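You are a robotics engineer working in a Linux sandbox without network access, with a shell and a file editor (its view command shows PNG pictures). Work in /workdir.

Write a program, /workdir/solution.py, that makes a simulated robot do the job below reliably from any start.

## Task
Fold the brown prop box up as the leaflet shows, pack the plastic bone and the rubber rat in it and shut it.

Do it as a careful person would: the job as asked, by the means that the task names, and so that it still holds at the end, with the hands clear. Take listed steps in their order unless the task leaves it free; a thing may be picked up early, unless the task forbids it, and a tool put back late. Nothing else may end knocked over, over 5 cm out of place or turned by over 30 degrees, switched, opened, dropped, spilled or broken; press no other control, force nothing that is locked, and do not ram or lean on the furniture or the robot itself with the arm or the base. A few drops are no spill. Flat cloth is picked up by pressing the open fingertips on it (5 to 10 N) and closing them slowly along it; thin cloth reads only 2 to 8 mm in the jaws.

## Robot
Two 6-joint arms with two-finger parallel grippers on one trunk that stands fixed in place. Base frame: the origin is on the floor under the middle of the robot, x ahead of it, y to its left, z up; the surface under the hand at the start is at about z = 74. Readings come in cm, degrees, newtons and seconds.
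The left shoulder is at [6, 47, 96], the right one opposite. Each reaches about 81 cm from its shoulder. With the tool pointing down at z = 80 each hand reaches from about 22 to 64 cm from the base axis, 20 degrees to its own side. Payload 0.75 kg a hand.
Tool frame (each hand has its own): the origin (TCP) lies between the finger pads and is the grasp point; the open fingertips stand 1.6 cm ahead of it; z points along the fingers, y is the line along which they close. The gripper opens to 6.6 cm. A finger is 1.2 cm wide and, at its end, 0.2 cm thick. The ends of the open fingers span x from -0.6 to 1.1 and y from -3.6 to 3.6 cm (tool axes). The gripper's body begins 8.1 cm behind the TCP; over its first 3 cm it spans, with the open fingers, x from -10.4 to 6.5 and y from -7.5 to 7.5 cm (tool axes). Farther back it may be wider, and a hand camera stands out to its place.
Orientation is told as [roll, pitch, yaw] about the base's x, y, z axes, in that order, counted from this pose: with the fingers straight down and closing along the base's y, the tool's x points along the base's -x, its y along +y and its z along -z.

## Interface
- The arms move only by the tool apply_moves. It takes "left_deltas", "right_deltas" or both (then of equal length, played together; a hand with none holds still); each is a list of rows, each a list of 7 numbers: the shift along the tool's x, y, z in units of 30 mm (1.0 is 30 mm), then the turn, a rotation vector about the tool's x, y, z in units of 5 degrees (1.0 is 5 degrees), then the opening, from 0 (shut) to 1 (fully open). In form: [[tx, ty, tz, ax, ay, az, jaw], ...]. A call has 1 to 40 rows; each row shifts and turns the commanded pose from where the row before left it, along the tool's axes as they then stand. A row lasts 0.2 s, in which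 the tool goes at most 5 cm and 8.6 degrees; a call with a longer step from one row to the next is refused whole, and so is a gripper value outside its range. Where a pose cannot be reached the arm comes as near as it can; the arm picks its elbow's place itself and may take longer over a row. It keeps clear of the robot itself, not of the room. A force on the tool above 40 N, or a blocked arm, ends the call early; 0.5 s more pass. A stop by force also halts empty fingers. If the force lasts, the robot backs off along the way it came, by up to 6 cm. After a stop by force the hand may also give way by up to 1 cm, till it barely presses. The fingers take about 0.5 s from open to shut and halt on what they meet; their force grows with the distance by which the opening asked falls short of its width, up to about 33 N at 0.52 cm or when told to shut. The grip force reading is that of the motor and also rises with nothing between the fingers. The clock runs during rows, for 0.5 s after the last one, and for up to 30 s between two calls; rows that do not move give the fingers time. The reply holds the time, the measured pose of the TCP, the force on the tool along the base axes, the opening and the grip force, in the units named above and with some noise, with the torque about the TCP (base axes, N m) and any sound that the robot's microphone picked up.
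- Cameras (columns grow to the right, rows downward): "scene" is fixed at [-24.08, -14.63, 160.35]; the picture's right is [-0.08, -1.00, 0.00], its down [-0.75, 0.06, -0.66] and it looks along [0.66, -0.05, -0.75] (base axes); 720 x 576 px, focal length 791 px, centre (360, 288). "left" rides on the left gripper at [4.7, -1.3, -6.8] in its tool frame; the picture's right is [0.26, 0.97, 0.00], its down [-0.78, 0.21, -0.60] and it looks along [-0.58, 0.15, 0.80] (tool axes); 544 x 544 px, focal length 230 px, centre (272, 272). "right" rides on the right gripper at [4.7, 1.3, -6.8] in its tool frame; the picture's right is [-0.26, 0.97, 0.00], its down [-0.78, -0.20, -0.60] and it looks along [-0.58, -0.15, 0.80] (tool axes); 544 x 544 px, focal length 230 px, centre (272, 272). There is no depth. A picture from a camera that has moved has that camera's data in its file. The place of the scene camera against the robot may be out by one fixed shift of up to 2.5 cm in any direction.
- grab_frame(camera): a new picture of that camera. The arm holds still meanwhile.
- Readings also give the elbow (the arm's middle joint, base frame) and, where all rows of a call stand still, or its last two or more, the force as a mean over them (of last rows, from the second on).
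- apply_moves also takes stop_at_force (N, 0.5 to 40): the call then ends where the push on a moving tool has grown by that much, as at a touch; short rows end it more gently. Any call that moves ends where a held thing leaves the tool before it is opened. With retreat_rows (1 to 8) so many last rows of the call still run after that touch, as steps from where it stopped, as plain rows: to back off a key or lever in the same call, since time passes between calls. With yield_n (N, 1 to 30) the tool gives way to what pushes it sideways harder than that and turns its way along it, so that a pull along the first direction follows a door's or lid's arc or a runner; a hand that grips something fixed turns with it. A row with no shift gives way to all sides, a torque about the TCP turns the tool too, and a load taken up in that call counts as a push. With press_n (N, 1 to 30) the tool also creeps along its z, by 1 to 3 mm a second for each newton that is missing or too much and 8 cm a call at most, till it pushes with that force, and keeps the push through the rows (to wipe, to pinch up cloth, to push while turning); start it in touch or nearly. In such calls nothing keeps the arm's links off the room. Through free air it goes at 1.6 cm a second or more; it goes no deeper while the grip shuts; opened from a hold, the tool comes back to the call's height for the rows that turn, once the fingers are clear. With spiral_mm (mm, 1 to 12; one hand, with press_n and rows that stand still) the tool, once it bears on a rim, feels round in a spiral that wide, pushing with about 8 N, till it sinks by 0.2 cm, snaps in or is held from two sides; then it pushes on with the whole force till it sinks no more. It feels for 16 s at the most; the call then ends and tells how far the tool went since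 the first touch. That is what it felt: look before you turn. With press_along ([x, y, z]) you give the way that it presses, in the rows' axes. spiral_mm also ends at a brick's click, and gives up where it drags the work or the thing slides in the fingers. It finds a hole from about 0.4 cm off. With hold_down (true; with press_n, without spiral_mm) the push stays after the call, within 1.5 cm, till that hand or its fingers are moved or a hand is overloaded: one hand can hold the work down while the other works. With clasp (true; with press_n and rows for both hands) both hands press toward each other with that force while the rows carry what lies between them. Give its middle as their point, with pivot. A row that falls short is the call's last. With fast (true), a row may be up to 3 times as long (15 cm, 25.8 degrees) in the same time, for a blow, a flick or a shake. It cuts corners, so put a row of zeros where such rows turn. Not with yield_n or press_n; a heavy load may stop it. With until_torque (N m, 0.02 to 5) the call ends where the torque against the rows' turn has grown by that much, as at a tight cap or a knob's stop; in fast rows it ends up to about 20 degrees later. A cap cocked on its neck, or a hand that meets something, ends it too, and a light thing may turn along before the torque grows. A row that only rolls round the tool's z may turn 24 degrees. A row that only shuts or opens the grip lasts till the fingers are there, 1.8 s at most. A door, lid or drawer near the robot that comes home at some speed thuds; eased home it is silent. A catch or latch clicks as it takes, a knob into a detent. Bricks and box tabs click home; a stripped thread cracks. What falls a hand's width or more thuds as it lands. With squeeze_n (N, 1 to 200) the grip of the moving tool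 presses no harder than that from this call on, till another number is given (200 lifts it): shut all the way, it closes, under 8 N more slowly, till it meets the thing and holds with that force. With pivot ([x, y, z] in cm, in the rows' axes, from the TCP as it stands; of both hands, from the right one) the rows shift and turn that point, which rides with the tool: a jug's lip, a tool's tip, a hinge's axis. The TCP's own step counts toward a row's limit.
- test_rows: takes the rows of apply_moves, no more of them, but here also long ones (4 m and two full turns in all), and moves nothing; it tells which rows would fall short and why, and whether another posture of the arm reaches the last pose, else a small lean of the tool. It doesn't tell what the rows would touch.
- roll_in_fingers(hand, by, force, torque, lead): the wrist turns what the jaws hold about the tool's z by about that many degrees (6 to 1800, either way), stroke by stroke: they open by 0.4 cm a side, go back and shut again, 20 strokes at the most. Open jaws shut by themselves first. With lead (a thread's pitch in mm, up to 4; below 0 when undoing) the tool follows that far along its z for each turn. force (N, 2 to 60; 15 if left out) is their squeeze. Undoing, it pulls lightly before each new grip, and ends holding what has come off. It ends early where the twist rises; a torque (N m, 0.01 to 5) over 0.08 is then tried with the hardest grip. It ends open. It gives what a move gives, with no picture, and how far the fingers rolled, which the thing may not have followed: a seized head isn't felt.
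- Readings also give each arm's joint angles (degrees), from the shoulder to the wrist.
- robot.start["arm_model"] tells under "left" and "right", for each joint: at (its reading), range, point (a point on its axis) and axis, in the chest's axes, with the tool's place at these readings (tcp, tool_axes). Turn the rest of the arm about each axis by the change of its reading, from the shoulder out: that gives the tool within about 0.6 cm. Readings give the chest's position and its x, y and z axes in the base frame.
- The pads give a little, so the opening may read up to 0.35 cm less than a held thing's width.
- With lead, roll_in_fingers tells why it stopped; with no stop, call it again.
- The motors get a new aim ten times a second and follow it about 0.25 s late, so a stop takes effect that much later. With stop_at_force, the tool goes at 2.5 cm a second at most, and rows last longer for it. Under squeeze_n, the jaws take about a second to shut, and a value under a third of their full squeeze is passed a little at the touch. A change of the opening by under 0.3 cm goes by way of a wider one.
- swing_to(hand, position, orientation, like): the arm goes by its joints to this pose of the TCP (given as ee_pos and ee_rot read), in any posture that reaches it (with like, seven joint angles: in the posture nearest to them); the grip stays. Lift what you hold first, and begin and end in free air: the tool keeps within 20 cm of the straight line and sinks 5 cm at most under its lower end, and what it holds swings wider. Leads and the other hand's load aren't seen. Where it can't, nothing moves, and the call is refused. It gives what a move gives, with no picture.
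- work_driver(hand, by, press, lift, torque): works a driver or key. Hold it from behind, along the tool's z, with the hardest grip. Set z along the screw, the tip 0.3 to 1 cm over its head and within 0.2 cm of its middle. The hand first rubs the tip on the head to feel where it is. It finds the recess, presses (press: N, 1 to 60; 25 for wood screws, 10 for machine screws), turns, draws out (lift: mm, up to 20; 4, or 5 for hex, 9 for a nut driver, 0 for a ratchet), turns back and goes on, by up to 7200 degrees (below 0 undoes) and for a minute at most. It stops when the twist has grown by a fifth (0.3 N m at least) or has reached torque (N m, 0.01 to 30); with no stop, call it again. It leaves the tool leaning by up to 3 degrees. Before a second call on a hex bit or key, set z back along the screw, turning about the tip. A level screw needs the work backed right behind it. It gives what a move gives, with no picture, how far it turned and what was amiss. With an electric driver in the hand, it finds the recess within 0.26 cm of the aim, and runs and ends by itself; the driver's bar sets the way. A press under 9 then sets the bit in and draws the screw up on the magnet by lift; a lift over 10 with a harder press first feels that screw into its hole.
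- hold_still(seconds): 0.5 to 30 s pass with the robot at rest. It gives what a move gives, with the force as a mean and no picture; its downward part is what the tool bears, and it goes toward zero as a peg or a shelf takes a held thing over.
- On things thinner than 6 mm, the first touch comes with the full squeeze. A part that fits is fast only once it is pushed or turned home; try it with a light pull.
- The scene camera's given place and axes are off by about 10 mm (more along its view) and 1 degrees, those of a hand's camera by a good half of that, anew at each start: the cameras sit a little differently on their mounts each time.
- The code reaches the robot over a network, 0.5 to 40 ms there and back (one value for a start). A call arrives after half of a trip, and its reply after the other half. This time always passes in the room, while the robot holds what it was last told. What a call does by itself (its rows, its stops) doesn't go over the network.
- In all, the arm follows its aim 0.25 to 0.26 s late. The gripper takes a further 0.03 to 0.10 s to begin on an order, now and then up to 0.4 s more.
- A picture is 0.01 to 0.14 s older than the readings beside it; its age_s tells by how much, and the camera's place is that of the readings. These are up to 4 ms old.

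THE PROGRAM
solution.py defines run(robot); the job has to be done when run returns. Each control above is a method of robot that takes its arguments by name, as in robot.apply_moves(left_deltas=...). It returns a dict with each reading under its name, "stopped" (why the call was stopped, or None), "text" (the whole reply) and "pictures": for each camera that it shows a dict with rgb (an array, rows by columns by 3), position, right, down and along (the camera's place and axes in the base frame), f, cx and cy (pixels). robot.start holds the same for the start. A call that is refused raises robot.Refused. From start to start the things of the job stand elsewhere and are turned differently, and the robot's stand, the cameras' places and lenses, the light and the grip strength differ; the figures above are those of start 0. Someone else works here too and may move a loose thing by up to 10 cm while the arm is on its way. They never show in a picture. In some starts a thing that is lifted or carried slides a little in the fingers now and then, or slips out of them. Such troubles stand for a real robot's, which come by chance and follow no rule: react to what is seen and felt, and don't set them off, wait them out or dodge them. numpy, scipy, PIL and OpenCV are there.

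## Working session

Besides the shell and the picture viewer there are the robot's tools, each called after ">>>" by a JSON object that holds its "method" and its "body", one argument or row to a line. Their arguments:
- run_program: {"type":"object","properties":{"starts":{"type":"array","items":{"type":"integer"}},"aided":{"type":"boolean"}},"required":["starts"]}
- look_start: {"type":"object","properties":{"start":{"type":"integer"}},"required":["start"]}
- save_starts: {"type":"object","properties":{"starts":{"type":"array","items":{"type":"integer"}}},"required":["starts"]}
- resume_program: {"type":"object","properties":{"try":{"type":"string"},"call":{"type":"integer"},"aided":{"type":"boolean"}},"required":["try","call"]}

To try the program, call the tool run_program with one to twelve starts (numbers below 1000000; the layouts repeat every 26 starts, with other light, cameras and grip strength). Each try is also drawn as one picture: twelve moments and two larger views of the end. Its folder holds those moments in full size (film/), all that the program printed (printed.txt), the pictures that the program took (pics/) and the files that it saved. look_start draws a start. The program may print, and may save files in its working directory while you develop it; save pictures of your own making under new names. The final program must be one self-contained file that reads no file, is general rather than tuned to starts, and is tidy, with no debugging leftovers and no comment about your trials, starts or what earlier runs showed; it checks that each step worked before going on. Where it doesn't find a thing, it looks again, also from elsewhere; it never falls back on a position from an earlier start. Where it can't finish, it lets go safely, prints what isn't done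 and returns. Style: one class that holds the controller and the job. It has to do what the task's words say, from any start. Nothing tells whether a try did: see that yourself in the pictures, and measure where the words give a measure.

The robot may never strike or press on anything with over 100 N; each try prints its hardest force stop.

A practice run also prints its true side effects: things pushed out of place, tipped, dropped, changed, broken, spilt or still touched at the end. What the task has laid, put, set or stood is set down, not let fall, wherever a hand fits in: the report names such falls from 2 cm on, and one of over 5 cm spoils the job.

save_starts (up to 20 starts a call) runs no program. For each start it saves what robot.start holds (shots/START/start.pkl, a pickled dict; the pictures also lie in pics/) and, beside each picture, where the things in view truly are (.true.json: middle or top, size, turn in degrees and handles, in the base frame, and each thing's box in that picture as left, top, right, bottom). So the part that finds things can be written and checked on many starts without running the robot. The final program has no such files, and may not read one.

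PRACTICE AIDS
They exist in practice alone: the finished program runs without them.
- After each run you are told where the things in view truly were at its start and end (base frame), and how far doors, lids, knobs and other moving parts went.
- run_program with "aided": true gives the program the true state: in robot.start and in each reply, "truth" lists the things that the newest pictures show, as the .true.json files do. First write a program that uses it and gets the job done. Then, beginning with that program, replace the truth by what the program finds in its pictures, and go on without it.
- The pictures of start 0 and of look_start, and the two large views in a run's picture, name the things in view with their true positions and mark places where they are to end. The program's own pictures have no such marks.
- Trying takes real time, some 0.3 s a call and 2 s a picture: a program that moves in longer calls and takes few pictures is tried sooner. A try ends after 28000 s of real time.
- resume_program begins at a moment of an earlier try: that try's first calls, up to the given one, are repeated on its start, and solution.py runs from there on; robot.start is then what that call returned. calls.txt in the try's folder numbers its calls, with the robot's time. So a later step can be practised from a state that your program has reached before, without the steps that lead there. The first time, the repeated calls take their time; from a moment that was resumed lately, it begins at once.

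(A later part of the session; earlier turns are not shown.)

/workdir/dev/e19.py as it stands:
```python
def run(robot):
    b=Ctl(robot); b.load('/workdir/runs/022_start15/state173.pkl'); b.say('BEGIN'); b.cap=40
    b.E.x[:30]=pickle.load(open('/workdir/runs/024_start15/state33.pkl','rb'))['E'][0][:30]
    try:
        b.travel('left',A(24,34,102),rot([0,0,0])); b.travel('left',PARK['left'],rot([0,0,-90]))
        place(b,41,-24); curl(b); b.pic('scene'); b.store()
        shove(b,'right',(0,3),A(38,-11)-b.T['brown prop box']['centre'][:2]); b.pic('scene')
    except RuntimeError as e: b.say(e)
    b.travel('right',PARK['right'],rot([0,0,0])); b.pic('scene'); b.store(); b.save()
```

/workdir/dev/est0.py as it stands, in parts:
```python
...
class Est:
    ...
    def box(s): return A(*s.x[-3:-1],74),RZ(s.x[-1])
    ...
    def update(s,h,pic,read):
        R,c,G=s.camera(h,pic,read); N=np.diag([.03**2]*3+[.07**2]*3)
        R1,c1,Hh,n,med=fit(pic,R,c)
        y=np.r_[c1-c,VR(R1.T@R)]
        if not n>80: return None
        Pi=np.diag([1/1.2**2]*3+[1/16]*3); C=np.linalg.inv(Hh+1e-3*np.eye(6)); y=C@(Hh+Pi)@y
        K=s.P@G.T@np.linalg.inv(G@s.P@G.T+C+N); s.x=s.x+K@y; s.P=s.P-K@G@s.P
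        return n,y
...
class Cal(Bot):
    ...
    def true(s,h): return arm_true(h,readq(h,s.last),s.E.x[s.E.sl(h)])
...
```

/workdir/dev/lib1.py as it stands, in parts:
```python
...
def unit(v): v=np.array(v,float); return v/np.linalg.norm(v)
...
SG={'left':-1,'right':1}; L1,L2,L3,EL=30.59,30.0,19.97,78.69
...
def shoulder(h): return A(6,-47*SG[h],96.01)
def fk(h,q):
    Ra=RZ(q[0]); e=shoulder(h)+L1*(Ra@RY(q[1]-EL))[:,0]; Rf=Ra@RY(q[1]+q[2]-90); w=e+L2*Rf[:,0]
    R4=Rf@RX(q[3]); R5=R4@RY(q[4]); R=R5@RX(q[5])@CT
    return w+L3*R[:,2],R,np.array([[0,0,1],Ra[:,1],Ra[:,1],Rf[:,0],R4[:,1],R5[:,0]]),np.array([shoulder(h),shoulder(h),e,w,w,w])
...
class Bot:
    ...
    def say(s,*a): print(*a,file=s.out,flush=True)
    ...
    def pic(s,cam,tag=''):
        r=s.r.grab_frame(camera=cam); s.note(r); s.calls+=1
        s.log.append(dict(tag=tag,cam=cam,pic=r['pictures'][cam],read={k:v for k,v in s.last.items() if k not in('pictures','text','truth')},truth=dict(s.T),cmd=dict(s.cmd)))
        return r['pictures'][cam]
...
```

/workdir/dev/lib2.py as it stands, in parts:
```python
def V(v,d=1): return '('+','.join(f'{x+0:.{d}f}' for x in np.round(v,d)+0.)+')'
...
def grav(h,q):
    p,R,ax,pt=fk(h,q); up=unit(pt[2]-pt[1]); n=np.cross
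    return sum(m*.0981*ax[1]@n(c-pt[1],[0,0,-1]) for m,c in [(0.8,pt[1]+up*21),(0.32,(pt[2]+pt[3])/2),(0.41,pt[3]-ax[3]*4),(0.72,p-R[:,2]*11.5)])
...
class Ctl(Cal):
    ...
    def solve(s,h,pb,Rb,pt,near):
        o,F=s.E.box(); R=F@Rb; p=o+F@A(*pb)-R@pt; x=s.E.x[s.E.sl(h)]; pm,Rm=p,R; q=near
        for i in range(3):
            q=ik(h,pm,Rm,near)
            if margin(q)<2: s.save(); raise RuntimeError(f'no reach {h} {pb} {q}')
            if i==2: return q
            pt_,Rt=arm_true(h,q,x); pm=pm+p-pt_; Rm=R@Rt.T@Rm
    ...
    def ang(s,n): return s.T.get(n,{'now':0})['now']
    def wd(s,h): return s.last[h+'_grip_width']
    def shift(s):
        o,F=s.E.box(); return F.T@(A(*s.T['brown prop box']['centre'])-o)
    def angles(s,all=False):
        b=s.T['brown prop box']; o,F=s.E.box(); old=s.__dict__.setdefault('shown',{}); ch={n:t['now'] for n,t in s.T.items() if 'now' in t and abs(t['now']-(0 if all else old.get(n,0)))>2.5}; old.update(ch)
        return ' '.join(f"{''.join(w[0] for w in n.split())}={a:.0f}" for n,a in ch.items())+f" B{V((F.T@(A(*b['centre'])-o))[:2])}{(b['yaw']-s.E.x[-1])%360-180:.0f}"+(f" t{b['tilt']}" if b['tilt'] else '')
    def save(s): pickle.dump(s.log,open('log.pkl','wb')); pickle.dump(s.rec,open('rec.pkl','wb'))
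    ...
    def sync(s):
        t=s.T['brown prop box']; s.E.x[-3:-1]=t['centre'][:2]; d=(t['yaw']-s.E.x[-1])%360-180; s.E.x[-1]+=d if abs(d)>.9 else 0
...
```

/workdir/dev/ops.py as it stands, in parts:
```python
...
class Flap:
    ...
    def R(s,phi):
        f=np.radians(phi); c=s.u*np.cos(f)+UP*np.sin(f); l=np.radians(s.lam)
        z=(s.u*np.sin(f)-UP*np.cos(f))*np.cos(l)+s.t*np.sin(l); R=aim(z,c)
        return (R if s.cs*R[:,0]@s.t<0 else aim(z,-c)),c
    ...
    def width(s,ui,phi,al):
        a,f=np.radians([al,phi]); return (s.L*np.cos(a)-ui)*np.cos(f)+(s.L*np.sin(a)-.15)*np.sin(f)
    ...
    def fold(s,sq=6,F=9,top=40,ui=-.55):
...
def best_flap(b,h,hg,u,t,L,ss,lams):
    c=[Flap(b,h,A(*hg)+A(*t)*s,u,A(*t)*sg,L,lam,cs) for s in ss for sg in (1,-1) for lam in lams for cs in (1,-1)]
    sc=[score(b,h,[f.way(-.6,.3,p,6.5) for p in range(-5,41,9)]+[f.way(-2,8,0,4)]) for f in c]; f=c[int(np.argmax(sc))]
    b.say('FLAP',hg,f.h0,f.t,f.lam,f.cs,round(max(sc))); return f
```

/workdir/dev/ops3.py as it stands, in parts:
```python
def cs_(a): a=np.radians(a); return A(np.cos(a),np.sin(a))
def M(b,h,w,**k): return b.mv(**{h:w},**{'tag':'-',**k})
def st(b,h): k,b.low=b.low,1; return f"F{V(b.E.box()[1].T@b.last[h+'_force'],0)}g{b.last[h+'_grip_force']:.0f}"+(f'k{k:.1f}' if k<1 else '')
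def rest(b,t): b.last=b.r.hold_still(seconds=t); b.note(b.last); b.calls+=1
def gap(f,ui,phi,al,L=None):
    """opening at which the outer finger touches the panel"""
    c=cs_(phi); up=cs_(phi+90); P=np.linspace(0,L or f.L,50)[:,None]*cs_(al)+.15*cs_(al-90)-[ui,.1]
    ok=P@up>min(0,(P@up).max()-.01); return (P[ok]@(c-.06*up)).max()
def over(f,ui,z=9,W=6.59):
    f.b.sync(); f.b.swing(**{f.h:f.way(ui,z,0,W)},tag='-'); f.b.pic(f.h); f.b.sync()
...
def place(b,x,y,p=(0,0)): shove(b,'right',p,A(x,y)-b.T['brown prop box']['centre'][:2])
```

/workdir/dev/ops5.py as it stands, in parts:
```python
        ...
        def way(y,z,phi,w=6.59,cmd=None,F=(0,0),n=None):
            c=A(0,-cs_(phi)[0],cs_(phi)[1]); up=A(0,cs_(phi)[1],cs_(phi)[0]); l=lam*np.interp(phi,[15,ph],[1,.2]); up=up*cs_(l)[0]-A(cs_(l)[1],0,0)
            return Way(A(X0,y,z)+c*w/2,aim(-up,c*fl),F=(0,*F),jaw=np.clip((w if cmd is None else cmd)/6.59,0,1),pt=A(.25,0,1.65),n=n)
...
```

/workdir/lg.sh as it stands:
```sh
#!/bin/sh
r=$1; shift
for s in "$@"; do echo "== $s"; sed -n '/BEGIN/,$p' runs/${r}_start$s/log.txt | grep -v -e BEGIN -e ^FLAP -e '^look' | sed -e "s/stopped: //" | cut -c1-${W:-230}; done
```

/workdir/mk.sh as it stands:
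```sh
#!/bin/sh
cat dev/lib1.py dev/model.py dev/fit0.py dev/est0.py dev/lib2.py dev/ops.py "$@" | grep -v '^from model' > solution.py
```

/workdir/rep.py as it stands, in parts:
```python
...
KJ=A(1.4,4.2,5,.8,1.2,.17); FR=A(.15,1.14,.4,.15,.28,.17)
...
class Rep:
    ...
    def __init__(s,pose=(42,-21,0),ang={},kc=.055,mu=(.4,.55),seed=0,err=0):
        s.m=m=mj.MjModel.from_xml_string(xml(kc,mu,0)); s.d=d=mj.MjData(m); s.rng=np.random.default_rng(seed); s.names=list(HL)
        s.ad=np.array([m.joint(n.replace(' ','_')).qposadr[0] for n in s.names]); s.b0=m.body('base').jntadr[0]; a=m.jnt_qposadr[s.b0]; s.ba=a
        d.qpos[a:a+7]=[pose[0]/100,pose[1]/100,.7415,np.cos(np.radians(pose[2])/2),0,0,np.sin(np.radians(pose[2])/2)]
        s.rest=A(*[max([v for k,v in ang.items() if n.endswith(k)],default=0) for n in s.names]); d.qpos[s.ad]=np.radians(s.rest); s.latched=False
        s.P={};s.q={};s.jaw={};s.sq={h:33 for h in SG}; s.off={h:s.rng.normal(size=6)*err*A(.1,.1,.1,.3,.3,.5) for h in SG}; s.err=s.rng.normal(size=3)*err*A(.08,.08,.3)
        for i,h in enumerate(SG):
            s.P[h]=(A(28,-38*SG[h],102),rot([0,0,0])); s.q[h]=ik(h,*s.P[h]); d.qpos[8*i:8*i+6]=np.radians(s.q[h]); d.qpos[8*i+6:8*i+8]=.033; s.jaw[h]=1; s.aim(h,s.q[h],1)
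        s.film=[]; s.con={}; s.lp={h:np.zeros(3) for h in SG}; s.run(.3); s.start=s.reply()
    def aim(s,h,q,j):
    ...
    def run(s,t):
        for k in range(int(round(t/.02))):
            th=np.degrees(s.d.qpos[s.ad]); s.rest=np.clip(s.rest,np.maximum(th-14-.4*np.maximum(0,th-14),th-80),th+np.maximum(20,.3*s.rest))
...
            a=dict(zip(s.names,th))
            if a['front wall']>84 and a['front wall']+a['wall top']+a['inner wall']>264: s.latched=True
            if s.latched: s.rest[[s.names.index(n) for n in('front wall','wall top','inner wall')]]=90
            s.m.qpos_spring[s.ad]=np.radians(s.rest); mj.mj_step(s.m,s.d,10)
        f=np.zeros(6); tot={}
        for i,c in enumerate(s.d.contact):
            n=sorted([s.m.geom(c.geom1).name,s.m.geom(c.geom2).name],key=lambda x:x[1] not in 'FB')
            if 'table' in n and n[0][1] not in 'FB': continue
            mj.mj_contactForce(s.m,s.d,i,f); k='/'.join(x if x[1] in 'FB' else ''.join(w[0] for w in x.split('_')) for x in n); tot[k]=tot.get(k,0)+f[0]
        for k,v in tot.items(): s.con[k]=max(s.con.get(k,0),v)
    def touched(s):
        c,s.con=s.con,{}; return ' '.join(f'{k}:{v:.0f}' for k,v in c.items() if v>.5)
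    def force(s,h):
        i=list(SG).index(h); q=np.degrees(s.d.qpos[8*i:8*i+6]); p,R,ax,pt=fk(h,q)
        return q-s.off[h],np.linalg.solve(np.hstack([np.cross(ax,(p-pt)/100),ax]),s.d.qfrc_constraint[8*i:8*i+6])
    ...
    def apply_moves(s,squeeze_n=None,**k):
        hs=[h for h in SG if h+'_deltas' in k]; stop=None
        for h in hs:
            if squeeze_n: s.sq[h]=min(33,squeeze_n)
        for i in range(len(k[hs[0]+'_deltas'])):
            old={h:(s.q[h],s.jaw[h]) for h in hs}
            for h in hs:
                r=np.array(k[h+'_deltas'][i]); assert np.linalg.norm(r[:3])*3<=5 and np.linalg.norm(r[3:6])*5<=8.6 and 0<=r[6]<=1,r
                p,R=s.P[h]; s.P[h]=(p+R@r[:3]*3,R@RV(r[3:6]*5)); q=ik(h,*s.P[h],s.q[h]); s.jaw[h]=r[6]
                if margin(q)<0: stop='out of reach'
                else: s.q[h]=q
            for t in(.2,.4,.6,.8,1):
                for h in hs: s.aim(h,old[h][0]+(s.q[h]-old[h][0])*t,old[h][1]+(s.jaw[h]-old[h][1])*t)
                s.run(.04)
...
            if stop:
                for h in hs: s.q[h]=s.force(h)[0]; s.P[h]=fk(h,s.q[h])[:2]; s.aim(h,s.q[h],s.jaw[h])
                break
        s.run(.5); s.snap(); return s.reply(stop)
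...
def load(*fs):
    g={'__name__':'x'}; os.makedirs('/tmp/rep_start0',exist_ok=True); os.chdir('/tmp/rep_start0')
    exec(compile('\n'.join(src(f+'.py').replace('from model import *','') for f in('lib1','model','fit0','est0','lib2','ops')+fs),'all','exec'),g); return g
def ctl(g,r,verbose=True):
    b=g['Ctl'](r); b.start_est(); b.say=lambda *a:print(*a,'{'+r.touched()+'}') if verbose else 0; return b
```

```bash
cd /workdir; python3 - <<'E'
s=open('rep.py').read()
s=s.replace("""                s.run(.04)
            if any(np.linalg.norm(s.force(h)[1][:3])>42 for h in hs): stop=f'F stop row {i}'""","""                s.run(.04)
                for h in hs: s.lp[h]=.75*s.lp[h]+.25*s.force(h)[1][:3]
            for h in hs: s.con['%sFmax'%h[0]]=max(s.con.get('%sFmax'%h[0],0),np.linalg.norm(s.lp[h])*(np.linalg.norm(s.lp[h])>38))
            if any(np.linalg.norm(s.lp[h])>46 for h in hs): stop=f'F stop row {i}'""")
s=s.replace("s.film=[]; s.con={};","s.film=[]; s.con={}; s.lp={h:np.zeros(3) for h in SG};")
s=s.replace("s.rest+=.02*.017*(th-s.rest)*(th-s.rest>8+.3*th)","s.rest+=.02*.35*np.maximum(0,np.minimum(.6*(th-14)+np.minimum(9,.25*th),th)-s.rest)")
open('rep.py','w').write(s)
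E
cat > dev/ops6.py <<'E'
def inward(b,h,p):
    o,F=b.E.box(); return -F.T@unit([*(o+F@p-shoulder(h))[:2],0])
def seat(f,ui,al,W,F,p0=None):
    p0=-np.degrees(.22/max(3,f.width(ui,0,al)))*(al<12) if p0 is None else p0
    w=lambda z,k=0,**kw:(lambda y:(setattr(y,'p',y.p-k*inward(f.b,f.h,y.p)),y)[1])(f.way(ui,z,p0,W,**kw))
    M(f.b,f.h,[w(f.L*cs_(al)[1]+1.5,.3),w(1.2,.3),w(.2,F=3,n=3),w(.2,F=F,n=4)])
def stroke(f,name,sq=10,F=18,top=42,to=None,hold=4,clear=.65,deep=-2.4):
    b,h=f.b,f.h; b.sync(); al=b.ang(name); ui=max(deep,f.L*cs_(al)[0]+clear+.2*(al<8)-6.59)
    w0=f.width(ui,0,al); p0=-np.degrees(.22/w0)*(al<12); w0=f.width(ui,p0,al); W=min(6.59,w0+1)
    seat(f,ui,al,W,F,p0)
    M(b,h,[f.way(ui,.2,p0,w0,w0,F,n=3),f.way(ui,.2,p0,w0,w0-1.2,F,n=1),f.way(ui,.2,p0,w0,w0-1.2,F,n=5)],squeeze_n=sq,step=9); w1=b.wd(h)
    h0=f.L*cs_(al)[1]; ws=[]
    for phi in np.r_[p0+2,p0+4,np.linspace(p0+7,top,11)]:
        a=phi+np.degrees(np.arcsin(min(.95,(h0-ui*cs_(phi)[1])/f.L))); w=f.width(ui,phi,a); ws.append(f.way(ui,.2,phi,w,max(0,w-1.2),F*np.interp(phi,[10,top],[1,.8]),n=1))
    M(b,h,ws); a1=b.ang(name); out=f'[{al:.0f} ui{ui:.1f} w{w1-w0:.1f},{b.wd(h)-w:.1f} {a1:.0f}/{a:.0f} d{b.shift()@f.u:.1f}{st(b,h)}'
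    P=lambda a,phi=top,k=1,F=F*.8:f.way(ui,.2,phi,np.clip(gap(f,ui,phi,a),.3,6.59),max(0,gap(f,ui,phi,a)-.3*k),F)
    if to and a>top+42:
        M(b,h,[P(x) for x in np.linspace(a,to,8)],squeeze_n=22,learn=0); out+=f' shut {b.ang(name):.0f} d{b.shift()@f.u:.1f}{st(b,h)}'; a=to
    if hold: rest(b,hold)
    r=.55*(a-25); W=min(6.59,gap(f,ui,0,r)+1.2)
    if a>90: ws=[P(x,np.interp(x,[r,90,a],[0,5,top]),-1) for x in np.linspace(a,r,12)]
    else: ws=[f.way(ui,.2,top,w,F=F*.8,n=1),f.way(ui,.2,top,W,F=F*.8,n=4),f.way(ui,.2,top/2,W,F=F/2)]
    M(b,h,ws+[f.way(ui,.2,top/2*(a<=90),W,F=F/2,n=2),f.way(ui,1.2,top/2*(a<=90),W,n=3),f.way(ui,6,0,W)],learn=0)
    b.say(f'#{b.calls}',name,out,'] ->',b.angles())
TAB=[(85,5,12),(100,25,12),(120,36,14),(140,36,14),(153,32,14)]
def crease(f,name,goal,T=TAB,n=8,**kw):
    b=f.b; over(f,-1)
    for k in range(n):
        a=b.ang(name)
        if a>=goal: return True
        if a<55: stroke(f,name,to=min(125,goal*1.67+14),**kw)
        else: fold(f,name,max(-4.3,f.L*cs_(a)[0]-5.8),T,F=12,hold=6,marks=2)
def curl(b): crease(best_flap(b,'right',(0,13.9),(0,1),(1,0),4.92,(0,),(0,6)),'roll',72,sq=9)
def wing(b,name,hg,u,L,top,goal): crease(best_flap(b,'right',hg,u,(u[1],u[0]),L,(0,),(0,8,16)),name,goal,[(85,8,12),(100,26,12),(125,36,12),(150,35,12),(top,24,12)],sq=8,F=16,n=6)
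def wings(b):
    wing(b,'left lid wing',(7.7,-23.3),(1,0),3.98,160,80); wing(b,'lid flap',(0,-29.7),(0,-1),3.95,174,95); wing(b,'right lid wing',(-7.7,-23.3),(-1,0),3.98,160,80)
E
cat > r3.py <<'E'
from rep import *
g=load('ops3','ops4','ops5','ops6')
if sys.argv[1]=='a':
    r=Rep((41,-24,-5),{'side':81,'ear':78},err=1); b=ctl(g,r); b.cap=40; g['curl'](b)
else:
    r=Rep((43,-6,10),{'side':90,'ear':90,'front wall':90,'wall top':90,'inner wall':90},err=1); b=ctl(g,r); b.cap=40; g['wings'](b)
E
(python3 r3.py a > /tmp/a.txt &  python3 r3.py b > /tmp/b.txt; wait); cut -c1-260 /tmp/a.txt /tmp/b.txt | sed 's/{.*}//'
```

```text
FLAP (0, 13.9) [ 0.  13.9  0. ] [-1. -0.  0.] 0 -1 16 
#7 roll [-0 ui-0.8 w-0.3,-1.1 44/48 d-0.7F(-1,3,26)g3 ] -> ls=81 rs=81 lfe=78 rfe=78 lbe=78 rbe=78 iw=14 B(-0.6,-1.2)-1 
#12 roll [15 ui-1.2 w-0.3,-1.1 61/67 d-0.9F(-1,3,27)g4 ] -> wt=7 iw=24 B(-0.4,-1.4)-1 
#18 roll [31 ui-1.7 w-1.2,-1.2 86/91 d-1.5F(0,0,26)g2 shut 117 d-1.7F(-1,-2,29)g1 ] -> wt=30 iw=38 B(-1.1,-1.8)-0 
#24 fold roll -4.0 68.7: 108:109F(13,11,2)g1d0.2z0.3 153:120F(3,3,2)g1d-1.7z0.2 -> wt=35 B(-0.4,-2.6)-1 
FLAP (7.7, -23.3) [  7.7 -23.3   0. ] [-0. -1.  0.] 16 -1 8 
#7 left lid wing [-0 ui-1.8 w-1.2,-1.3 0/59 d-0.3F(19,7,-5)g0k0.3 ] -> ls=91 rs=91 lfe=90 rfe=90 lbe=90 rbe=90 fw=90 wt=88 iw=90 B(-0.5,0.3)-2 
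#12 left lid wing [-0 ui-1.8 w0.0,-1.3 5/59 d-0.2F(3,-1,22)g0 ] -> llw=5 B(-0.3,0.1)-1 
#17 left lid wing [5 ui-1.8 w-0.0,-1.3 8/64 d-0.3F(2,-1,22)g0 ] -> llw=8 B(-0.4,0.1)-1 
#22 left lid wing [8 ui-2.0 w-0.0,-1.2 11/71 d-0.5F(2,-1,23)g0 ] ->  B(-0.6,0.1)-2 
#27 left lid wing [11 ui-2.0 w-0.1,-1.2 12/74 d-0.7F(2,-1,23)g0 ] -> llw=12 B(-0.8,0.2)-2 
#32 left lid wing [12 ui-2.0 w-0.2,-1.2 14/76 d-0.9F(2,-1,23)g0 ] ->  B(-1.0,0.1)-2 
FLAP (0, -29.7) [  0.  -29.7   0. ] [-1.  0.  0.] 8 -1 23 
#39 lid flap [-0 ui-1.8 w0.0,-1.3 6/60 d-0.7F(-16,-15,22)g0 ] -> lf=6 B(0.0,0.9)-0 
#44 lid flap [6 ui-1.8 w0.1,-1.3 11/66 d-1.0F(-16,-16,22)g0 ] -> lf=11 B(0.1,1.2)-0 
#49 lid flap [11 ui-2.1 w-0.0,-1.3 16/75 d-1.6F(-16,-17,22)g0 ] -> lf=16 B(0.3,1.9)-1 
#54 lid flap [16 ui-2.2 w-0.1,-0.8 51/82 d-1.7F(-17,-19,24)g8 ] -> lf=28 B(0.2,2.1)-1 
  !58 r (0.3,-29.0,2.3) e(0.3,-0.9,1.3) F(-1,0,7) w2.6 F stop row 7 
#60 lid flap [28 ui-2.4 w-0.8,-0.1 65/103 d-2.0F(-18,-21,25)g8 shut 67 d-2.2F(-1,0,7)g17 ] -> lf=38 B(0.3,2.5)-1 
#66 lid flap [38 ui-2.4 w-1.1,-1.1 117/114 d-0.4F(-19,-24,26)g5 shut 114 d-0.6F(-19,-25,29)g2 ] -> lf=68 B(0.5,1.3)-1 
FLAP (-7.7, -23.3) [ -7.7 -23.3   0. ] [ 0. -1.  0.] 16 -1 10 
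#73 right lid wing [-0 ui-1.8 w-0.4,-1.3 15/59 d-0.4F(-23,-19,24)g0 ] -> rlw=15 B(0.5,0.1)0 
#78 right lid wing [15 ui-2.1 w-0.6,-1.3 24/80 d-0.7F(-24,-20,22)g0k0.9 ] -> rlw=24 B(0.8,0.3)2 
#84 right lid wing [24 ui-2.3 w-0.6,-0.6 55/94 d-1.4F(-28,-21,19)g8k0.3 shut 31 d-1.4F(-29,-23,19)g0k0.3 ] -> rlw=31 B(1.4,0.2)2 
  !87 r (-6.7,-23.1,1.6) e(-0.2,0.2,0.3) F(4,3,5) w3.2 F stop row 12 
  !88 r (-6.8,-23.1,1.8) e(-0.6,0.2,0.9) F(-10,-8,8) w3.1 F stop row 4 
  !90 r (-6.7,-23.1,2.4) e(1.5,0.2,-3.6) F(-10,-8,8) w2.3 F stop row 2 
#90 right lid wing [31 ui-2.4 w-1.2,-0.1 72/108 d-1.7F(4,3,5)g8k0.3 shut 67 d-1.8F(-10,-8,8)g6k0.3 ] -> rlw=68 B(1.9,0.3)0 
  !92 r (-5.6,-23.1,1.5) e(-0.3,0.2,0.2) F(-3,-3,6) w4.1 F stop row 12 
  !94 r (-5.6,-23.1,1.5) e(1.1,0.2,1.3) F(-11,-8,7) w4.3 F stop row 3 
#95 fold right lid wing -4.3 68.0: 112:43F(-3,-3,6)g0k0.3d-1.1z0.2 -> rlw=43 B(1.4,0.9)7 Traceback (most recent call last):
  File "/workdir/r3.py", line 6, in <module>
    r=Rep((43,-6,10),{'side':90,'ear':90,'front wall':90,'wall top':90,'inner wall':90},err=1); b=ctl(g,r); b.cap=40; g['wings'](b)
                                                                                                                      ~~~~~~~~~~^^^
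  File "all", line 669, in wings
  File "all", line 667, in wing
  File "all", line 664, in crease
  File "all", line 648, in stroke
  File "all", line 460, in M
  File "all", line 364, in mv
  File "all", line 343, in solve
RuntimeError: no reach right [ -6.67 -23.3    1.04] [ 37.07  69.89  35.08   1.17 109.96 -63.81]
```

```bash
cd /workdir; sed -i 's/sq=8,F=16,n=6/sq=11,F=20,n=6/' dev/ops6.py; ./mk.sh dev/ops3.py dev/ops4.py dev/ops5.py dev/ops6.py dev/e19.py; python3 -m py_compile solution.py && echo ok
```

```text
ok
```

>>> {"method": "resume_program", "body": {
  "try": "022_start15",
  "call": 173,
  "aided": true
}}

```text
start 15: the program ran to its end; ended at 750 s after 56 calls; force stops 0; side effects: none; picture: runs/025_start15/film.png
truly, at the start (base frame, cm): brown prop box middle [40.5, -20.6, 74.1], turned 171.0 degrees; plastic bone middle [35.2, 7.5, 75.2], turned -18.0 degrees; brown prop box inside top [40.4, -20.7, 74.3], turned 171.0 degrees; rubber rat middle [54.8, 8.9, 75.3], turned -136.0 degrees; brown prop box right side middle [30.0, -18.8, 74.1], turned to 0.0 degrees (shut 90.0, open 0.0); brown prop box right front ear middle [31.8, -7.7, 74.1], turned to -0.0 degrees (shut 90.0, open 0.0); brown prop box front wall middle [42.3, -9.6, 74.1], turned to -0.0 degrees (shut 90.0, open 0.0); brown prop box wall top middle [42.7, -6.8, 74.1], turned to -0.0 degrees (shut 90.0, open 0.0); brown prop box right back ear middle [28.2, -29.8, 74.1], turned to 0.0 degrees (shut 90.0, open 0.0); brown prop box inner wall middle [43.2, -4.1, 74.1], turned to 0.0 degrees (shut 90.0, open 0.0); brown prop box back wall middle [38.6, -31.5, 74.1], turned to -0.0 degrees (shut 90.0, open 0.0); brown prop box left side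 middle [50.9, -22.3, 74.1], turned to 0.0 degrees (shut 90.0, open 0.0); brown prop box left front ear middle [52.8, -11.2, 74.1], turned to -0.0 degrees (shut 90.0, open 0.0); brown prop box left back ear middle [49.1, -33.2, 74.1], turned to 0.0 degrees (shut 90.0, open 0.0); brown prop box right lid wing middle [27.4, -40.8, 74.1], turned to 0.0 degrees (shut 90.0, open 0.0); brown prop box lid middle [36.9, -42.0, 74.1], turned to 0.0 degrees (shut 90.0, open 0.0)
truly, at the end (base frame, cm): brown prop box middle [38.9, -11.7, 74.2], turned 171.0 degrees; plastic bone middle [35.4, 9.0, 75.2], turned -2.0 degrees; brown prop box inside top [38.9, -11.9, 74.3], turned 171.0 degrees; rubber rat middle [54.8, 8.9, 75.3], turned -136.0 degrees; brown prop box lid flap middle [33.9, -43.2, 74.2], turned to 0.0 degrees (shut 90.0, open 0.0); brown prop box right lid wing middle [25.9, -32.0, 74.2], turned to 0.2 degrees (shut 90.0, open 0.0); brown prop box lid middle [35.5, -33.2, 74.1], turned to -0.0 degrees (shut 90.0, open 0.0); brown prop box left lid wing middle [44.9, -35.0, 74.2], turned to 0.2 degrees (shut 90.0, open 0.0); brown prop box right back ear middle [31.6, -19.6, 77.0], turned to 77.0 degrees (shut 90.0, open 0.0); brown prop box back wall middle [37.1, -22.7, 74.1], turned to 0.0 degrees (shut 90.0, open 0.0); brown prop box left back ear middle [43.1, -21.4, 76.8], turned to 78.1 degrees (shut 90.0, open 0.0); brown prop box right front ear middle [34.6, -1.9, 77.1], turned to 77.1 degrees (shut 90.0, open 0.0); brown prop box inner wall middle [41.5, 4.8, 74.2], turned to -0.5 degrees (shut 90.0, open 0.0); brown prop box front wall middle [40.6, -0.7, 74.2], turned to -0.0 degrees (shut 90.0, open 0.0); brown prop box right side middle [30.4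, -10.3, 76.6], turned to 79.7 degrees (shut 90.0, open 0.0); brown prop box left front ear middle [45.7, -3.8, 76.8], turned to 78.5 degrees (shut 90.0, open 0.0)
truly, parts that move: brown prop box right side turns from 90 (shut) to 0 (open) degrees: 0 at the start, 0 to 91.4 on the way, 79.7 at the end; brown prop box right front ear turns from 90 (shut) to 0 (open) degrees: -0 at the start, -6.4 to 137.1 on the way, 77.1 at the end; brown prop box front wall turns from 90 (shut) to 0 (open) degrees: -0 at the start, -0.2 to 0.9 on the way, -0 at the end; brown prop box wall top turns from 90 (shut) to 0 (open) degrees: -0 at the start, -0.8 to 1.6 on the way, 0.9 at the end; brown prop box right back ear turns from 90 (shut) to 0 (open) degrees: 0 at the start, -6.8 to 140 on the way, 77 at the end; brown prop box inner wall turns from 90 (shut) to 0 (open) degrees: 0 at the start, -0.9 to 1.2 on the way, -0.5 at the end; brown prop box back wall turns from 90 (shut) to 0 (open) degrees: -0 at the start, -0.2 to 0.2 on the way, 0 at the end; brown prop box left side turns from 90 (shut) to 0 (open) degrees: 0 at the start, 0 to 92.1 on the way, 85.1 at the end
```

```bash
cd /workdir; W=230 ./lg.sh 025 15; ls runs/025_start15/pics | tail -12; ls runs/025_start15/*.pkl
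```

```text
== 15
#174  l (-29.3,48.7,26.5) e(0.0,0.1,-0.1) F(11,-3,4) w6.6 | rs=80 rfe=78 rbe=77 ls=82 lfe=79 lbe=78 B(0.0,0.0)0 
#175  l (-23.2,40.5,25.5) e(0.1,0.0,0.0) F(-9,6,-4) w6.6 |  B(0.0,0.0)0 
#179 shove (0.0,0.0,0.0) (5.1,-0.5,0.0) 12  B(4.6,-0.2)-3
#186 roll [0 ui-0.8 w-1.1,-1.4 1/49 d-1.0F(2,10,6)g0k0.3 ] -> ls=86 B(0.4,-1.6)1
#191 roll [0 ui-0.8 w-1.1,-1.3 1/49 d-1.0F(2,12,7)g0k0.3 ] ->  B(0.3,-1.6)0
#196 roll [0 ui-0.8 w0.2,-1.1 0/48 d0.0F(-2,1,26)g0k0.8 ] ->  B(0.4,-0.3)2
#201 roll [0 ui-0.8 w0.1,-0.9 0/49 d-0.3F(-7,0,25)g0 ] ->  B(0.4,-0.7)0
#206 roll [0 ui-0.8 w0.2,-1.4 0/49 d0.2F(-3,0,27)g0 ] ->  B(0.2,-0.3)1
#211 roll [0 ui-0.8 w0.0,-1.1 0/49 d-0.1F(-8,-1,26)g0 ] ->  B(0.4,-0.6)1
#216 roll [0 ui-0.8 w0.0,-1.1 0/49 d-0.1F(-7,-1,26)g0 ] ->  B(0.6,-0.6)1
#221 roll [0 ui-0.8 w0.1,-1.4 0/49 d-0.1F(-2,0,27)g0 ] ->  B(0.4,-0.5)0
#226 shove (0.0,3.0,0.0) (-8.5,17.7,0.0) 14  B(-7.4,17.3)6
#228  r (-6.2,-31.5,25.8) e(-0.2,-0.2,-0.3) F(10,4,2) w0.0 |  B(0.0,0.0)0 
214_scene.json
214_scene.png
222_right.json
222_right.png
269_scene.json
269_scene.png
274_scene.json
274_scene.png
276_scene.json
276_scene.png
runs/025_start15/log.pkl
runs/025_start15/rec.pkl
runs/025_start15/state222.pkl
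runs/025_start15/state229.pkl
```

```bash
cd /workdir; cat > dev/e20.py <<'E'
def run(robot):
    b=Ctl(robot); b.load('/workdir/runs/025_start15/state222.pkl'); b.say('BEGIN'); b.cap=40; h='right'
    try:
        place(b,41,-25)
        for lam,X,sq,F in((0,0,9,18),(12,0,9,18),(12,0,14,22),(12,4.5,11,20)):
            f=best_flap(b,'right',(X,13.9),(0,1),(1,0),4.92+.28*(X>0),(0,),(lam,)); over(f,-1); ui=-.7; w0=f.L-ui; p0=-2.3
            seat(f,ui,0,6.59,F,p0); out=f'lam{lam} X{X} sq{sq} {st(b,h)}'
            M(b,h,[f.way(ui,.2,p0,w0,w0,F,n=3),f.way(ui,.2,p0,w0,w0-1.2,F,n=1),f.way(ui,.2,p0,w0,w0-1.2,F,n=5)],squeeze_n=sq,step=9); out+=f' w{b.wd(h)-w0:.2f} {st(b,h)}'; b.pic(h)
            for phi in(0,2,4,7,11,16):
                M(b,h,f.way(ui,.2,phi,w0,w0-1.2,F,n=2)); R=b.E.box()[1].T@b.true(h)[1]; out+=f" {phi}/{np.degrees(np.arcsin(abs(R[2,1]))):.1f}:{b.ang('wall top'):.1f}+{b.ang('inner wall'):.1f} w{b.wd(h)-w0:.2f}g{b.last['right_grip_force']:.0f}"
            M(b,h,[f.way(ui,.2,16,6.59,F=F/2,n=4),f.way(ui,1.2,8,6.59,n=3),f.way(ui,6,0,6.59)],learn=0); b.say(out,b.angles())
    except RuntimeError as e: b.say(e)
    b.save()
E
./mk.sh dev/ops3.py dev/ops4.py dev/ops5.py dev/ops6.py dev/e20.py
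```

```text
(no output)
```

>>> {"method": "resume_program", "body": {
  "try": "025_start15",
  "call": 222,
  "aided": true
}}

```text
start 15: the program ran to its end; ended at 822 s after 52 calls; force stops 0; side effects: none; picture: runs/026_start15/film.png
truly, at the start (base frame, cm): brown prop box middle [40.5, -20.6, 74.1], turned 171.0 degrees; plastic bone middle [35.2, 7.5, 75.2], turned -18.0 degrees; brown prop box inside top [40.4, -20.7, 74.3], turned 171.0 degrees; rubber rat middle [54.8, 8.9, 75.3], turned -136.0 degrees; brown prop box right side middle [30.0, -18.8, 74.1], turned to 0.0 degrees (shut 90.0, open 0.0); brown prop box right front ear middle [31.8, -7.7, 74.1], turned to -0.0 degrees (shut 90.0, open 0.0); brown prop box front wall middle [42.3, -9.6, 74.1], turned to -0.0 degrees (shut 90.0, open 0.0); brown prop box wall top middle [42.7, -6.8, 74.1], turned to -0.0 degrees (shut 90.0, open 0.0); brown prop box right back ear middle [28.2, -29.8, 74.1], turned to 0.0 degrees (shut 90.0, open 0.0); brown prop box inner wall middle [43.2, -4.1, 74.1], turned to 0.0 degrees (shut 90.0, open 0.0); brown prop box back wall middle [38.6, -31.5, 74.1], turned to -0.0 degrees (shut 90.0, open 0.0); brown prop box left side middle [50.9, -22.3, 74.1], turned to 0.0 degrees (shut 90.0, open 0.0); brown prop box left front ear middle [52.8, -11.2, 74.1], turned to -0.0 degrees (shut 90.0, open 0.0); brown prop box left back ear middle [49.1, -33.2, 74.1], turned to 0.0 degrees (shut 90.0, open 0.0); brown prop box right lid wing middle [27.4, -40.8, 74.1], turned to 0.0 degrees (shut 90.0, open 0.0); brown prop box lid middle [36.9, -42.0, 74.1], turned to 0.0 degrees (shut 90.0, open 0.0)
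truly, at the end (base frame, cm): brown prop box middle [39.8, -31.6, 74.2], turned 168.0 degrees; plastic bone middle [35.2, 7.5, 75.2], turned -18.0 degrees; brown prop box inside top [39.8, -31.8, 74.3], turned 168.0 degrees; rubber rat middle [54.8, 8.9, 75.3], turned -136.0 degrees; brown prop box inner wall middle [43.3, -15.3, 74.2], turned to 0.5 degrees (shut 90.0, open 0.0); brown prop box wall top middle [42.8, -18.0, 74.2], turned to 0.0 degrees (shut 90.0, open 0.0); brown prop box left front ear middle [47.1, -24.1, 76.8], turned to 78.3 degrees (shut 90.0, open 0.0); brown prop box front wall middle [42.2, -20.7, 74.2], turned to -0.2 degrees (shut 90.0, open 0.0); brown prop box right front ear middle [36.1, -21.6, 77.1], turned to 77.0 degrees (shut 90.0, open 0.0); brown prop box left side middle [48.0, -33.4, 76.6], turned to 85.2 degrees (shut 90.0, open 0.0); brown prop box right side middle [31.4, -29.8, 76.6], turned to 79.7 degrees (shut 90.0, open 0.0); brown prop box left back ear middle [43.5, -41.5, 76.8], turned to 78.0 degrees (shut 90.0, open 0.0); brown prop box right back ear middle [32.1, -39.1, 77.0], turned to 76.9 degrees (shut 90.0, open 0.0); brown prop box back wall middle [37.5, -42.5, 74.1], turned to 0.0 degrees (shut 90.0, open 0.0); leaflet middle [80.8, -13.3, 87.3], turned -99.0 degrees; brown prop box lid middle [35.2, -52.8, 74.1], turned to -0.0 degrees (shut 90.0, open 0.0)
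truly, parts that move: brown prop box right side turns from 90 (shut) to 0 (open) degrees: 0 at the start, 0 to 79.7 on the way, 79.7 at the end; brown prop box right front ear turns from 90 (shut) to 0 (open) degrees: -0 at the start, -0 to 77.8 on the way, 77 at the end; brown prop box front wall turns from 90 (shut) to 0 (open) degrees: -0 at the start, -0.4 to 0.1 on the way, -0.2 at the end; brown prop box wall top turns from 90 (shut) to 0 (open) degrees: -0 at the start, -0.8 to 8.8 on the way, 0 at the end; brown prop box right back ear turns from 90 (shut) to 0 (open) degrees: 0 at the start, 0 to 77.3 on the way, 76.9 at the end; brown prop box inner wall turns from 90 (shut) to 0 (open) degrees: 0 at the start, -0.9 to 11.7 on the way, 0.5 at the end; brown prop box back wall turns from 90 (shut) to 0 (open) degrees: -0 at the start, -0 to 0.1 on the way, 0 at the end; brown prop box left side turns from 90 (shut) to 0 (open) degrees: 0 at the start, 0 to 92.1 on the way, 85.2 at the end
```

```bash
cd /workdir; W=330 ./lg.sh 026 15; ls runs/026_start15/pics | tail -16
```

```text
== 15
#226 shove (0.0,0.0,0.0) (-2.0,5.0,0.0) 12 rs=80 rfe=77 rbe=77 ls=85 lfe=79 lbe=78 B(-1.4,4.2)2
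lam0 X0 sq9 F(0,-1,23)g0 w-1.12 F(14,20,-4)g0k0.3 0/0.1:0.2+0.2 w-1.20g0 2/1.4:0.2+0.2 w-1.20g0 4/3.4:0.2+0.2 w-1.24g0 7/6.4:0.2+0.2 w-1.24g0 11/10.3:0.2+0.2 w-1.27g0 16/15.4:0.2+0.2 w-1.30g0  B(-0.2,-1.7)0
lam12 X0 sq9 F(-12,-17,26)g0k1.0 w-1.12 F(13,18,-4)g1k0.3 0/0.1:0.7+3.2 w-1.12g1 2/1.7:0.7+4.8 w-1.12g2 4/3.9:1.2+5.5 w-1.14g1 7/6.9:2.6+7.1 w-1.14g2 11/10.4:4.1+8.9 w-1.14g1 16/15.4:0.0+0.1 w-1.27g0  B(0.1,-1.5)0
lam12 X0 sq14 F(0,-1,29)g0k0.8 w0.08 F(8,14,9)g11k1.0 0/0.3:3.1+1.4 w-0.28g11 2/2.1:3.7+2.4 w-0.40g12 4/4.1:4.7+3.7 w-0.42g12 7/7.1:6.0+5.4 w-0.45g12 11/10.8:7.2+8.2 w-0.76g10 16/15.7:8.8+11.7 w-0.76g9  B(0.2,-1.2)1
lam12 X4.5 sq11 F(4,3,26)g0k0.8 w-1.24 F(7,8,-5)g0k0.3 0/0.0:0.4+0.8 w-1.24g0 2/1.9:0.4+0.8 w-1.26g0 4/3.5:-0.1+0.3 w-1.28g0 7/6.6:-0.1+0.3 w-1.29g0 11/10.8:-0.1+0.3 w-1.32g0 16/15.2:-0.1+0.3 w-1.34g0  B(-0.3,-1.5)0
277_right.json
277_right.png
280_right.json
280_right.png
289_right.json
289_right.png
292_right.json
292_right.png
302_right.json
302_right.png
305_right.json
305_right.png
314_right.json
314_right.png
318_right.json
318_right.png
```

```bash
cd /workdir; cat > r4.py <<'E'
from rep import *
g=load('ops3','ops4','ops5','ops6'); globals().update({k:g[k] for k in 'best_flap over seat M st V'.split()})
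r=Rep((40,-26,-12),{'side':81,'ear':78},err=0); b=ctl(g,r); b.cap=40; h='right'
old=g['Ctl'].aimed
def aimed(s,h,q,sg,F):
    p,R,ax,pt=fk(h,q); fr=FR+[0,.1*(grav(h,q)-6.5),0,0,0,0]; F0=np.linalg.solve(np.hstack([np.cross(ax,(p-pt)/100),ax]),sg*fr*KJ)[:3]; s.low=1
    o=old(s,h,q,sg,F)
    if F.any(): print(V(sg),V(F0,0),V(F,0),round(s.low,2),V(q))
    return o
g['Ctl'].aimed=aimed
lam,X,sq,F=0,0,9,18
f=best_flap(b,'right',(X,13.9),(0,1),(1,0),4.92,(0,),(lam,)); over(f,-1); ui=-.7; w0=f.L-ui; p0=-2.3
seat(f,ui,0,6.59,F,p0); print(st(b,h),r.touched())
M(b,h,[f.way(ui,.2,p0,w0,w0,F,n=3),f.way(ui,.2,p0,w0,w0-1.2,F,n=1),f.way(ui,.2,p0,w0,w0-1.2,F,n=2)],squeeze_n=sq,step=9); print(b.wd(h)-w0,st(b,h),r.touched())
M(b,h,[f.way(ui,.2,p,w0,w0-1.2,F,n=1) for p in (0,3,8,16,24,32,40)],turn=9)
E
python3 r4.py
```

```text
FLAP (0, 13.9) [ 0.  13.9  0. ] [1. 0. 0.] 0 1 14 {}
(1.0,1.0,1.0,-1.0,-1.0,1.0) (3,4,-11) (0,0,-1) 1 (44.3,52.1,64.2,-1.4,65.6,56.9)
(0.9,1.0,1.0,-1.0,-1.0,1.0) (3,4,-11) (0,0,-2) 1 (44.3,52.3,64.6,-1.4,65.0,56.9)
(0.9,1.0,1.0,-1.0,-1.0,1.0) (3,3,-11) (0,0,-3) 1 (44.3,52.4,65.0,-1.4,64.5,56.9)
(0.9,1.0,1.0,-1.0,-1.0,1.0) (3,3,-11) (0,0,-7) 1 (44.3,52.4,65.0,-1.4,64.5,56.9)
(0.9,1.0,1.0,-1.0,-1.0,1.0) (3,3,-11) (0,0,-10) 1 (44.3,52.4,65.0,-1.4,64.5,56.9)
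(0.9,1.0,1.0,-1.0,-1.0,1.0) (3,3,-11) (0,0,-14) 1 (44.3,52.4,65.0,-1.4,64.5,56.9)
(0.9,1.0,1.0,-1.0,-1.0,1.0) (3,3,-11) (0,0,-18) 1 (44.3,52.4,65.0,-1.4,64.5,56.9)
(0.9,1.0,1.0,-1.0,-1.0,1.0) (3,3,-11) (0,0,-18) 1 (44.3,52.4,65.0,-1.4,64.5,56.9)
F(6,8,28)g0 rF1/t:26 rF-1/fw:2
(-1.0,-1.0,1.0,-1.0,-1.0,-1.0) (-26,-26,10) (0,0,-18) 1 (44.3,52.4,65.0,-1.4,64.5,56.9)
(-1.0,-1.0,1.0,-1.0,-1.0,-1.0) (-25,-25,10) (0,0,-18) 1 (44.2,52.1,65.6,-1.4,64.2,56.8)
(-1.0,-1.0,1.0,-1.0,-1.0,-1.0) (-25,-25,10) (0,0,-18) 1 (44.1,51.9,66.1,-1.4,63.9,56.8)
(-1.0,-1.0,1.0,-1.0,-1.0,-1.0) (-25,-25,10) (0,0,-18) 1 (44.0,51.6,66.7,-1.4,63.6,56.7)
(-1.0,-1.0,1.0,-1.0,-1.0,-1.0) (-25,-25,10) (0,0,-18) 1 (44.0,51.6,66.7,-1.4,63.6,56.7)
(-1.0,-1.0,1.0,-1.0,-1.0,-1.0) (-25,-25,10) (0,0,-18) 1 (44.0,51.6,66.7,-1.4,63.6,56.7)
(-1.0,-1.0,1.0,-1.0,-1.0,-1.0) (-25,-25,10) (0,0,-18) 1 (44.0,51.6,66.7,-1.4,63.6,56.7)
(-1.0,-1.0,1.0,-1.0,-1.0,-1.0) (-25,-25,10) (0,0,-18) 1 (44.0,51.6,66.7,-1.4,63.6,56.7)
-0.1520761201867309 F(18,29,6)g9 rF1/t:25 rF-1/fw:17 rF1/iw:10
(-1.0,-1.0,1.0,1.0,-1.0,-1.0) (-24,-23,10) (0,0,-18) 1 (43.5,50.0,69.5,0.0,60.4,55.5)
(-1.0,-1.0,1.0,1.0,-1.0,-1.0) (-23,-22,10) (0,0,-18) 1 (42.8,48.2,73.1,2.1,56.3,53.7)
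(-1.0,-1.0,1.0,1.0,-1.0,-1.0) (-21,-20,10) (0,0,-18) 1 (41.5,45.4,78.5,6.2,49.8,49.8)
(-1.0,-1.0,1.0,1.0,-1.0,-1.0) (-20,-17,10) (0,0,-18) 1 (39.4,41.8,86.4,15.5,40.2,40.5)
(-1.0,-1.0,1.0,1.0,-1.0,-1.0) (-19,-15,11) (0,0,-18) 1 (37.1,39.3,93.2,29.8,32.5,25.8)
(-1.0,-1.0,1.0,1.0,-1.0,-1.0) (-18,-13,12) (0,0,-18) 1 (34.6,37.9,99.0,50.7,28.1,4.1)
(-1.0,-1.0,1.0,1.0,1.0,-1.0) (-16,-11,13) (0,0,-18) 1 (32.1,37.7,103.9,74.7,28.6,-21.0)
(-1.0,-1.0,1.0,1.0,1.0,-1.0) (-16,-11,13) (0,0,-18) 1 (32.1,37.7,103.9,74.7,28.6,-21.0)
```

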